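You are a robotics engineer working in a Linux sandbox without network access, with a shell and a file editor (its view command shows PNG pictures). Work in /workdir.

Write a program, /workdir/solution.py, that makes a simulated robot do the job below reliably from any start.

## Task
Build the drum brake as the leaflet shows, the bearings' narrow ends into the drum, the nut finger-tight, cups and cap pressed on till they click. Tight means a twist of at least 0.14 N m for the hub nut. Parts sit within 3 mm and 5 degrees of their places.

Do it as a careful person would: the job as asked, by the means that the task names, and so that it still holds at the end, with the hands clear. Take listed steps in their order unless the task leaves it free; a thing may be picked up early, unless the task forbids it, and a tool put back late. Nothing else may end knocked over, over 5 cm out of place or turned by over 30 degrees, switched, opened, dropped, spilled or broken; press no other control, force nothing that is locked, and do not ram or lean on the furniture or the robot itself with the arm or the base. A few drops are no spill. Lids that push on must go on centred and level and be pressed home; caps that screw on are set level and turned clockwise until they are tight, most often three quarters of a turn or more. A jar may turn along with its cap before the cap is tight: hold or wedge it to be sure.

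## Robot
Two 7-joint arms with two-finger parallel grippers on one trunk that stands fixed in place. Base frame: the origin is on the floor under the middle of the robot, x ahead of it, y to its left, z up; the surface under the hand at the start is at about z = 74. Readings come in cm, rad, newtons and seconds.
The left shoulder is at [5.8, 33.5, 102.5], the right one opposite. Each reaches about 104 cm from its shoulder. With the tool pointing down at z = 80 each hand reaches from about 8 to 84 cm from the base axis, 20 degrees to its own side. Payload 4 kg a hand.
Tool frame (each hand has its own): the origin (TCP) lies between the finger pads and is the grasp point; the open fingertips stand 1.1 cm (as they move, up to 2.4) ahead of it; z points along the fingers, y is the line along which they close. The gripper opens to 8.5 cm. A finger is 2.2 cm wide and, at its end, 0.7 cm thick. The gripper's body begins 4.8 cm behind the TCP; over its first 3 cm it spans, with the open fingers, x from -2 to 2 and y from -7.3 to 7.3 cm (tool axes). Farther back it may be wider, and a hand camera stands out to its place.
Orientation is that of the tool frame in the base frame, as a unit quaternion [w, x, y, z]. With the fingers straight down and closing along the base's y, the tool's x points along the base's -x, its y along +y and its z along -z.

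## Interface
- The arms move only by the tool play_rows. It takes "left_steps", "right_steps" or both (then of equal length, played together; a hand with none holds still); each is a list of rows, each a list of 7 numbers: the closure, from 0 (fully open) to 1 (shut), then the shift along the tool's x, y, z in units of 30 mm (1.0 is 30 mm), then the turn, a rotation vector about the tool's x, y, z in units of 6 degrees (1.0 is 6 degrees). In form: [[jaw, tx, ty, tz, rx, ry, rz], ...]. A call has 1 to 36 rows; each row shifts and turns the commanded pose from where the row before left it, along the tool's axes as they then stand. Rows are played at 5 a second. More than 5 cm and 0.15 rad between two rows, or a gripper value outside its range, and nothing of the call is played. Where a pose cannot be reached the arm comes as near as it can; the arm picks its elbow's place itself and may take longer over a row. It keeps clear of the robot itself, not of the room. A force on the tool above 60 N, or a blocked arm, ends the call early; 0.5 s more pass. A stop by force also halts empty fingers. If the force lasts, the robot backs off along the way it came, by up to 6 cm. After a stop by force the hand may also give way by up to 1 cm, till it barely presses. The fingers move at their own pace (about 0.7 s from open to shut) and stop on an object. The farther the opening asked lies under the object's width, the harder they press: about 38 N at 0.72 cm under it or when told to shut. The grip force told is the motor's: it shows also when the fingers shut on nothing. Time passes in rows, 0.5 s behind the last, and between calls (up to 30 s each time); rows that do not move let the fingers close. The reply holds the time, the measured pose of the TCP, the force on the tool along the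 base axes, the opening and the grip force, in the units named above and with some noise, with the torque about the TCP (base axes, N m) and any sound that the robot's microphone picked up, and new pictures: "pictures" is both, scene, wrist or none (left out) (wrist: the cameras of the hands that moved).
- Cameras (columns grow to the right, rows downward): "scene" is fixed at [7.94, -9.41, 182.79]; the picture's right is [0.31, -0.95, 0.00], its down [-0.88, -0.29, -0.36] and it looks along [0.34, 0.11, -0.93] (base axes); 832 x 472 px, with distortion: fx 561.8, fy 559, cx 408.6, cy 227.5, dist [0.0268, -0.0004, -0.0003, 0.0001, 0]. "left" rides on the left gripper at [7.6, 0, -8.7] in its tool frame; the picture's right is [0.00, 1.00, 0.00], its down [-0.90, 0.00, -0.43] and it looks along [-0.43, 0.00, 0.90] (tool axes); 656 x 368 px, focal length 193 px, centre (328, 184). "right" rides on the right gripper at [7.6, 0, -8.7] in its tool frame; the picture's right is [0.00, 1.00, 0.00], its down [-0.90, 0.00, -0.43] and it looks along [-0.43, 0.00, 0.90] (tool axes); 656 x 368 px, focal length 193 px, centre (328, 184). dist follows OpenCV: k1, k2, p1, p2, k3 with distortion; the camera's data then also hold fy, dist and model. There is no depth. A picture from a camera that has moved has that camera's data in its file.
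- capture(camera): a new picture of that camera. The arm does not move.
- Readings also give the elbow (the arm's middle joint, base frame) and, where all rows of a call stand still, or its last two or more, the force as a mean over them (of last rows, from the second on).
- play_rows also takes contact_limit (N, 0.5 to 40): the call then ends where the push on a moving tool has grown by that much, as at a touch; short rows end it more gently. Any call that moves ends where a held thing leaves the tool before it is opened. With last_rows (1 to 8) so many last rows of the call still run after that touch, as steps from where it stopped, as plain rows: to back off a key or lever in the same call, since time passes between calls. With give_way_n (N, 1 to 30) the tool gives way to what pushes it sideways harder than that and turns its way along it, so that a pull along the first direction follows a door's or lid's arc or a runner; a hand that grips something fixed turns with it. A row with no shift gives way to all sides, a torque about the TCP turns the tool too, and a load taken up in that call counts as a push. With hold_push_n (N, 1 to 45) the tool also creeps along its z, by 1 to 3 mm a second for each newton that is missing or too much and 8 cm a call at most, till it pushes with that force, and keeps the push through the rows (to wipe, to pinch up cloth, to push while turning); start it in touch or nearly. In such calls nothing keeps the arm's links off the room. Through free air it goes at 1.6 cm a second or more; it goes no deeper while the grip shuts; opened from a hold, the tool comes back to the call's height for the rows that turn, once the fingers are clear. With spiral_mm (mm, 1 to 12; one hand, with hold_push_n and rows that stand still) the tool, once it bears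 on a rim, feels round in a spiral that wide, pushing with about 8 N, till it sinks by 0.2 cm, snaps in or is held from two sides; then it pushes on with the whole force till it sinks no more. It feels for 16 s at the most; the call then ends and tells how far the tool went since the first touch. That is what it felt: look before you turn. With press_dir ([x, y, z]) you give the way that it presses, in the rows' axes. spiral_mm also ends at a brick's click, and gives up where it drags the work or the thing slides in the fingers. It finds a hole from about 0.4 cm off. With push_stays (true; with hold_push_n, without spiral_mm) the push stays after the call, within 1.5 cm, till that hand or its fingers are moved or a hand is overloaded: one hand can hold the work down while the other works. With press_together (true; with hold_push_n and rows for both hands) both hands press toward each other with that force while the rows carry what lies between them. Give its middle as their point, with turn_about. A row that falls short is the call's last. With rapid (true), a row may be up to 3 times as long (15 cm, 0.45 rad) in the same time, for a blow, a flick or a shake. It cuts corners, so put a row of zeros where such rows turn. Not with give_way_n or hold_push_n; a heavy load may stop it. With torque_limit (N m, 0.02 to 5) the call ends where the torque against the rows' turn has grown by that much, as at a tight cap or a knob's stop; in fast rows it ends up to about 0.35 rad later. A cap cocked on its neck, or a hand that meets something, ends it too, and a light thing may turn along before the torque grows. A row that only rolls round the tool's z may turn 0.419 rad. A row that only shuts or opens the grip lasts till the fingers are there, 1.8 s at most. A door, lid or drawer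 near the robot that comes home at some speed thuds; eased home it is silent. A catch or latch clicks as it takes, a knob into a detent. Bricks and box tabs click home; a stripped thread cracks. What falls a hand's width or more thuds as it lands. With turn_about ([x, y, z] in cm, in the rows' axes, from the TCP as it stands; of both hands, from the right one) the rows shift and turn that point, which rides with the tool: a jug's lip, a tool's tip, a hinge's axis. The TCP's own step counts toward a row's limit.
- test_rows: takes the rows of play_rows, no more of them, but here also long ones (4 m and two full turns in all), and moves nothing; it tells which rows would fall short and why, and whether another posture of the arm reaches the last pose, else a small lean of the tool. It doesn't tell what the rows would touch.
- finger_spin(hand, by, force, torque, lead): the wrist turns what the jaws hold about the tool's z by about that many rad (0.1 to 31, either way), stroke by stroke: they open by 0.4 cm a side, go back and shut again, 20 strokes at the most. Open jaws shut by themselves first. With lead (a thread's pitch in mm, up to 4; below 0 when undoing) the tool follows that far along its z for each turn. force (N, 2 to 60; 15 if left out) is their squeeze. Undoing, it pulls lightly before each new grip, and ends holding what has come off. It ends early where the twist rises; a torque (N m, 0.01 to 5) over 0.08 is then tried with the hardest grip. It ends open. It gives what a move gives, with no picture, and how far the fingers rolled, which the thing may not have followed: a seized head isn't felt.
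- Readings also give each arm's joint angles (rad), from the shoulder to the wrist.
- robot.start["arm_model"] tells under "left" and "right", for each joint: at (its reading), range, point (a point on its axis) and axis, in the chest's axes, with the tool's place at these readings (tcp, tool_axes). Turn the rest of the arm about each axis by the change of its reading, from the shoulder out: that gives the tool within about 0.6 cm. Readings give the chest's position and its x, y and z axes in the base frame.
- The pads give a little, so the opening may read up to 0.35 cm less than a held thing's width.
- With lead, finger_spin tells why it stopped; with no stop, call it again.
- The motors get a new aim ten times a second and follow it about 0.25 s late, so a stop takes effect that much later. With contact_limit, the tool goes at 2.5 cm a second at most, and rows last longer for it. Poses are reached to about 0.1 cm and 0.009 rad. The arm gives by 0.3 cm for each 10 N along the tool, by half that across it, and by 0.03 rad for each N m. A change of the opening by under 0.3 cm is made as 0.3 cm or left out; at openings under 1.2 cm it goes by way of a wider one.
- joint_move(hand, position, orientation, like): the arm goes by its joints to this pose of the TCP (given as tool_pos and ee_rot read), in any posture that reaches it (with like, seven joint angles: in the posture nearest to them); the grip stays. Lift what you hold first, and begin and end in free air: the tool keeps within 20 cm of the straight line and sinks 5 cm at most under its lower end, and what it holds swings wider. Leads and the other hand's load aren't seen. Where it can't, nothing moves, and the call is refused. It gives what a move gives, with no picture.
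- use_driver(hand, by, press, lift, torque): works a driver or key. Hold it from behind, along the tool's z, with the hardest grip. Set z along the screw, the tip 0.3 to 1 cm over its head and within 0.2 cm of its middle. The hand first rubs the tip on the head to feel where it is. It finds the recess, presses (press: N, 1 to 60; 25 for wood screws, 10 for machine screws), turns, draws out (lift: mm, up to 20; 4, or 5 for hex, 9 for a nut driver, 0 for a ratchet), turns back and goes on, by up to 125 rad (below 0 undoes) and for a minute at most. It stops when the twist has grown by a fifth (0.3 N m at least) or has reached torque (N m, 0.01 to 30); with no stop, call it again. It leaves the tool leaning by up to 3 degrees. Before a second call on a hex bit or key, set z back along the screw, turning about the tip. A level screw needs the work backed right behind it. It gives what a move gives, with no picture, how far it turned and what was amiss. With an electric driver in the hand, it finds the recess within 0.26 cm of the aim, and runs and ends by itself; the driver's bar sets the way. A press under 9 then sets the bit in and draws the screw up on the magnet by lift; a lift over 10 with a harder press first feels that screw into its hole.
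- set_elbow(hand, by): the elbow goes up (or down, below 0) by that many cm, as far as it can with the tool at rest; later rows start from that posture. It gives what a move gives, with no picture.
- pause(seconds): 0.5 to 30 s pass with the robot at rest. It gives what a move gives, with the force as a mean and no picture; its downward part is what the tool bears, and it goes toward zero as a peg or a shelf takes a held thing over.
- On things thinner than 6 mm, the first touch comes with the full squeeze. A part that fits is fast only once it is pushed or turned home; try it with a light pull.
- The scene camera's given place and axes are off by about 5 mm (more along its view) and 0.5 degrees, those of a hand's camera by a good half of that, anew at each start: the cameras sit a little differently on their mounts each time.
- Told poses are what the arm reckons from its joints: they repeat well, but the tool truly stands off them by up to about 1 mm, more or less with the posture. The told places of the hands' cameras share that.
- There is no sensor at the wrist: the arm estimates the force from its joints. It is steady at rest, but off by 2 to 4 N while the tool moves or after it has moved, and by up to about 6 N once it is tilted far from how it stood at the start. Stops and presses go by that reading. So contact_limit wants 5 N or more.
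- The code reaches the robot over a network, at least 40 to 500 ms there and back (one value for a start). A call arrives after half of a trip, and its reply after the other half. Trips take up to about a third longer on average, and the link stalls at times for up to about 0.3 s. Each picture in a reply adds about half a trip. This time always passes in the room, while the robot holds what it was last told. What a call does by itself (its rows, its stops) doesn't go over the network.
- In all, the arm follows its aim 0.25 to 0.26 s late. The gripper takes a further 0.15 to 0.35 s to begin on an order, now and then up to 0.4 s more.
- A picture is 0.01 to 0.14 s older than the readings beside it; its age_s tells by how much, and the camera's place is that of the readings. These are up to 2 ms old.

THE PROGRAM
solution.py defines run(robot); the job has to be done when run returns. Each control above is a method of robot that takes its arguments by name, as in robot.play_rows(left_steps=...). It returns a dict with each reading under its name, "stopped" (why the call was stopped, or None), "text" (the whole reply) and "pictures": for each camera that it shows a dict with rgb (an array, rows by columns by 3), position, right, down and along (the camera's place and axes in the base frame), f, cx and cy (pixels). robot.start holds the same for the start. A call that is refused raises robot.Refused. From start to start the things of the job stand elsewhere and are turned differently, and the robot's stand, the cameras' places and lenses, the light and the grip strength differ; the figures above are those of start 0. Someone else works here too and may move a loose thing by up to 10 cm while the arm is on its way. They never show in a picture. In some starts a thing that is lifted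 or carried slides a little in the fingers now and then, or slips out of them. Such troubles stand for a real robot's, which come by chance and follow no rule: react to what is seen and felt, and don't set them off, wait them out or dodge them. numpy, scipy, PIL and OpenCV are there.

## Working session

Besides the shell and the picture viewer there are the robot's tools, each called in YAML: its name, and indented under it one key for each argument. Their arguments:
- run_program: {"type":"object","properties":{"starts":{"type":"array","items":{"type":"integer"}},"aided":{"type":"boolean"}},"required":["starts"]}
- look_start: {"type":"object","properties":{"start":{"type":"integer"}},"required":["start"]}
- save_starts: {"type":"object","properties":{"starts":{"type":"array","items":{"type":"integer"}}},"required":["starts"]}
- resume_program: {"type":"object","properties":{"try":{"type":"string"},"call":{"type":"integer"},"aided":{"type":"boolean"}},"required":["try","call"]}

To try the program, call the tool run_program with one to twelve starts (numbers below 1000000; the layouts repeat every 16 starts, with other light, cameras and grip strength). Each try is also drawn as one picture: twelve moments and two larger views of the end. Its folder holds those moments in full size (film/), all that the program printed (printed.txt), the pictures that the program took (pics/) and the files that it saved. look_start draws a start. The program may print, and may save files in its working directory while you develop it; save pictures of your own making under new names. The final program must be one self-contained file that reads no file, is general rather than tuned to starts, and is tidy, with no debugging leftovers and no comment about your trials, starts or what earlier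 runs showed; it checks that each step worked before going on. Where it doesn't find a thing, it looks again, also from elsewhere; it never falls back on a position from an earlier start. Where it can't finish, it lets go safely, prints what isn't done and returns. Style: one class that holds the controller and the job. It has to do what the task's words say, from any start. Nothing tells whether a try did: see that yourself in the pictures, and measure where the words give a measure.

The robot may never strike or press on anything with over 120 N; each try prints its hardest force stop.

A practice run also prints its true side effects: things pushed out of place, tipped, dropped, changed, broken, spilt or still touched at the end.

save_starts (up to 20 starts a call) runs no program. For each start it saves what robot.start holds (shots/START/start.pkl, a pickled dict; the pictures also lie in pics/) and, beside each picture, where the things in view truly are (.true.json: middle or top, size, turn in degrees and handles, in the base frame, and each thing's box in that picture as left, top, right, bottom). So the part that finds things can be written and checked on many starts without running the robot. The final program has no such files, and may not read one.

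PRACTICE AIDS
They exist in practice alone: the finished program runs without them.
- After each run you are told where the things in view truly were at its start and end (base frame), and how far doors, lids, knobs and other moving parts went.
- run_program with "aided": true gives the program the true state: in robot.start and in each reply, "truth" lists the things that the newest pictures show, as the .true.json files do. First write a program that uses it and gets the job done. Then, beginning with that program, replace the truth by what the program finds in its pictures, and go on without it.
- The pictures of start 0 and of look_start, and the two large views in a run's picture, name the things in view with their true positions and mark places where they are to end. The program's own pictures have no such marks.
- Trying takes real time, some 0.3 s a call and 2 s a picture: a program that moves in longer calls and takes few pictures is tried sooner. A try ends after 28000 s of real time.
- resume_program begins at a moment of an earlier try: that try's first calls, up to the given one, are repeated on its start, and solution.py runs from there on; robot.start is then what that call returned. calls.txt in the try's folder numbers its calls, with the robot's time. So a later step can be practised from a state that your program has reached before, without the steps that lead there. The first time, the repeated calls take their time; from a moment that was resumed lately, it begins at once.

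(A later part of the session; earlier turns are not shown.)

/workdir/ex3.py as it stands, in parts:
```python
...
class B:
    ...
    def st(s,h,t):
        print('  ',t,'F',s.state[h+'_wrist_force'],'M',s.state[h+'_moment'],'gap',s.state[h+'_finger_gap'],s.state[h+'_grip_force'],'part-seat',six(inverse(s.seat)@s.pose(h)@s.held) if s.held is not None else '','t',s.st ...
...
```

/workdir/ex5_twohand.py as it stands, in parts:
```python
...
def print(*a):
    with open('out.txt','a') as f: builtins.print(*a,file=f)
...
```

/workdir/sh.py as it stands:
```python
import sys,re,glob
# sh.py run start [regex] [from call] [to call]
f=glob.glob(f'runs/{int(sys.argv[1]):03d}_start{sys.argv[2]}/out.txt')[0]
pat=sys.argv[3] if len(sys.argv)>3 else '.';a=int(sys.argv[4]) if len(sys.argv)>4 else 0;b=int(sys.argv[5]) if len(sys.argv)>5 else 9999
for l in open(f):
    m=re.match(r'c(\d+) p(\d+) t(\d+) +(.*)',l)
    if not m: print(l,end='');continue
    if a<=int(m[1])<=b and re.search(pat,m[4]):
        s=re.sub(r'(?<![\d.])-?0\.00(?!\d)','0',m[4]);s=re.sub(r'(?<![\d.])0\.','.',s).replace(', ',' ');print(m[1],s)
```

View /workdir/v/a.png

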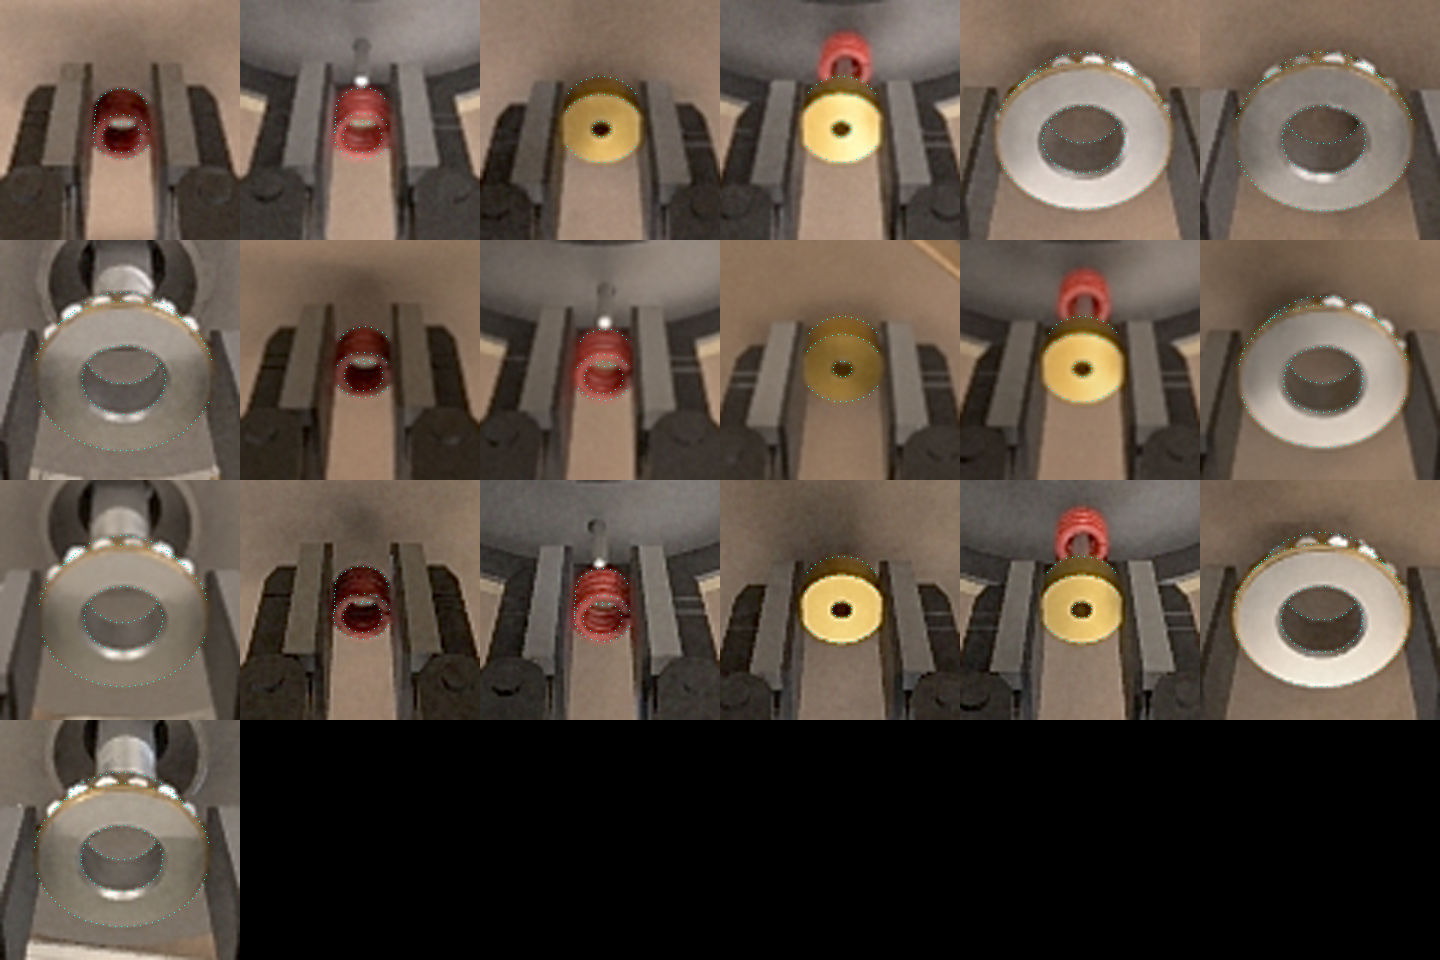

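```bash
cd /workdir && cat > st.py <<'E'
import sys,re,glob,numpy as np
# st.py KEY run... : per step min/max of the numbers on lines that begin with KEY
key=sys.argv[1];out={}
for run in sys.argv[2:]:
  for d in glob.glob(f'runs/{int(run):03d}_*'):
    step=''
    for l in open(d+'/out.txt'):
        m=re.match(r'c(\d+) p(\d+) t(\d+) +(.*)',l)
        if not m: continue
        t=m[4]
        if t.startswith('STEP'): step=t[5:-2]
        elif t.startswith(key): out.setdefault(step,[]).append([float(x) for x in re.findall(r'-?\d+\.?\d*',t.split('TRUE')[0])])
f=lambda a:' '.join(f'{x:.2f}'.replace('0.','.') if abs(x)<1 else f'{x:.2f}' if abs(x)<10 else f'{x:.0f}' for x in a)
for k,v in out.items():
    n=min(map(len,v));v=np.array([x[:n] for x in v]);print(k,len(v),'| min',f(v.min(0)),'| max',f(v.max(0)))
E
python3 st.py lowered 17; python3 st.py RESULT 17; python3 sh.py 17 0 'RESULT|lowered' 380; python3 st.py inspect 17
```

```text
wheel cylinder 8 | min .00 -.06 -.02 -.10 -.44 -.33 -2.10 -2.00 .70 5.32 | max .06 .05 .16 .12 .09 -.09 2.20 .90 3.30 5.33
shoe 16 | min -.04 -.01 .85 -.36 -.26 -.42 -1.50 -1.10 .20 .75 | max .09 .05 2.35 .11 .21 .39 1.10 2.10 2.20 .77
hold-down spring 15 | min -.06 -.11 -.07 -.33 -.31 -.06 -2.30 -2.10 .40 1.32 | max .08 .07 .12 .34 .21 .37 1.70 1.70 6.00 1.41
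spring cup 12 | min -.01 -.07 .08 -.30 -.25 -.11 -1.60 -4.00 2.10 1.67 | max .06 .08 .19 .25 .17 .17 1.60 3.00 6.30 1.81
strut 5 | min -.03 -.07 .01 -.35 .05 -.36 -.80 -1.20 1.10 .87 | max .10 .00 .08 .06 .20 .20 .20 1.90 4.40 .89
return spring 5 | min -.05 -.03 .10 -.35 -.15 -.20 -1.10 -2.70 .50 1.20 | max .05 .02 .21 .29 .27 .43 1.30 .70 1.90 1.21
large bearing 5 | min .03 -.02 1.18 -.33 -.12 -.13 -3.30 -2.40 4.00 4.20 | max .08 .06 1.46 .24 .27 .30 -.40 .20 6.60 4.51
small bearing 5 | min -.01 -.08 3.07 .03 -.43 -.09 -3.70 -2.90 -.60 3.79 | max .10 .00 3.22 .24 .22 .21 2.30 1.00 1.90 3.88
washer 4 | min -.03 -.05 .20 -.26 -.29 -.12 -1.00 -1.90 -.80 3.41 | max .08 .06 1.90 .03 .09 .22 .30 1.20 1.40 3.44
nut 4 | min -.04 -.04 .86 -.11 .01 -.11 -2.90 -1.80 3.40 2.39 | max .07 -.00 .96 .07 .28 .04 .70 -.30 4.40 2.40
cap 4 | min -.00 -.07 .09 .03 -.34 -.02 -1.90 -2.40 2.60 5.44 | max .15 .05 .22 .16 .05 .39 3.70 1.40 4.90 5.49
wheel cylinder 8 | min .52 -.11 -.03 -.11 -.20 -2.58 -.68 | max .62 .07 .05 .10 .56 .27 .36
shoe 16 | min .76 -.11 -.06 -.02 -.24 -.15 -1.04 | max .86 .18 .11 .11 .94 .59 1.04
hold-down spring 15 | min .51 -.10 -.08 -.16 -.39 -.53 .00 | max .76 .07 .02 .26 1.18 .67 .00
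spring cup 12 | min .66 -.01 -.02 .03 -.78 -.20 -.00 | max .74 .07 .03 .26 .97 .26 -.00
strut 5 | min .71 .03 -.07 -.02 -.05 .19 -.06 | max .75 .08 .00 .10 .30 2.26 .33
return spring 5 | min .68 -.03 -.03 -.01 -.47 -.45 -.32 | max .70 .04 .07 .07 -.02 -.03 .26
large bearing 5 | min .56 -.02 -.02 .10 -.73 -.78 -.00 | max .62 .11 .05 .15 1.03 .76 -.00
drum 5 | min .72 -.02 -.06 -.08 -.27 -.41 -.01 | max .77 .16 .07 .01 .15 .19 .13
small bearing 5 | min .57 -.06 -.05 .11 -.21 -1.69 -.00 | max .61 .02 .01 .26 .26 -.81 -.00
washer 4 | min .28 -.12 -.05 -.08 -.53 -.69 -.00 | max .73 -.03 .04 .11 .90 .25 -.00
nut 4 | min .78 -.01 -.04 -.02 -.78 .63 -1.04 | max .80 .03 -.01 .07 -.44 .69 -.01
cap 4 | min .64 -.06 -.00 .07 .02 -.22 .00 | max .73 .14 .10 .16 .39 .87 .00
427 RESULT .57 [-.06 -.01 .16 .12 -1.57 0] TRUE [54.0 3.0] foot 84.6 yaw 139.0 tilt 0
440 lowered [.08 .06 1.90 .03 -.06 .22] F[-.40 -.70 .50] gap 3.41
445 RESULT .28 [-.03 .04 -.08 -.53 .25 0] TRUE [53.1 2.7] foot 85.4 yaw -36.0 tilt 69
458 lowered [.07 -.04 .96 -.04 .10 .04] F[.70 -1.80 3.90] gap 2.4
466 RESULT .79 [.03 -.01 .07 -.44 .69 -.52] TRUE [54.0 3.0] foot 86.3 yaw -90.0 tilt 0
479 lowered [.15 .05 .22 .03 -.34 -.02] F[3.70 1.40 4.90] gap 5.48
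494 RESULT .67 [.14 .10 .16 .32 .87 0] TRUE [54.2 3.0] foot 85.2 yaw -71.0 tilt 0
wheel cylinder 9 | min .07 31 -19 -179 -.17 -.91 -1.06 | max .59 42 -9.40 178 .17 .13 4.75
shoe 19 | min .01 50 18 -23 -.05 -.98 -4.63 | max .85 69 44 31 .44 .03 .12
hold-down spring 19 | min .42 30 -5.03 -60 -.12 -.08 -.00 | max .75 44 19 90 .12 .43 -.00
spring cup 22 | min .00 30 -16 -80 -.12 -.14 -.00 | max .83 48 42 50 .23 .26 -.00
strut 7 | min .03 32 11 -19 -.08 -.05 -4.32 | max .74 44 28 18 .86 .16 .12
return spring 5 | min .67 37 19 -8.16 -.10 -.01 -.12 | max .69 47 36 28 .03 .08 .10
large bearing 5 | min .66 33 -22 -50 -.02 -.06 -.00 | max .70 40 -12 -50 .11 .09 -.00
drum 10 | min .60 50 -22 -24 -.06 -.04 -.32 | max .81 57 -17 13 .10 .18 .58
small bearing 6 | min .58 35 -29 -40 -.01 -.07 -.00 | max .71 40 -22 140 .21 .01 -.00
washer 10 | min .29 41 -42 -179 -.40 -.30 -90 | max .82 50 -15 163 .21 .08 91
nut 6 | min .79 31 -36 -35 -.04 -.04 -.19 | max .83 45 -32 25 .11 .04 5.09
cap 4 | min .52 52 -41 -30 -.06 -.00 -.00 | max .57 61 -38 -30 .05 .06 -.00
```

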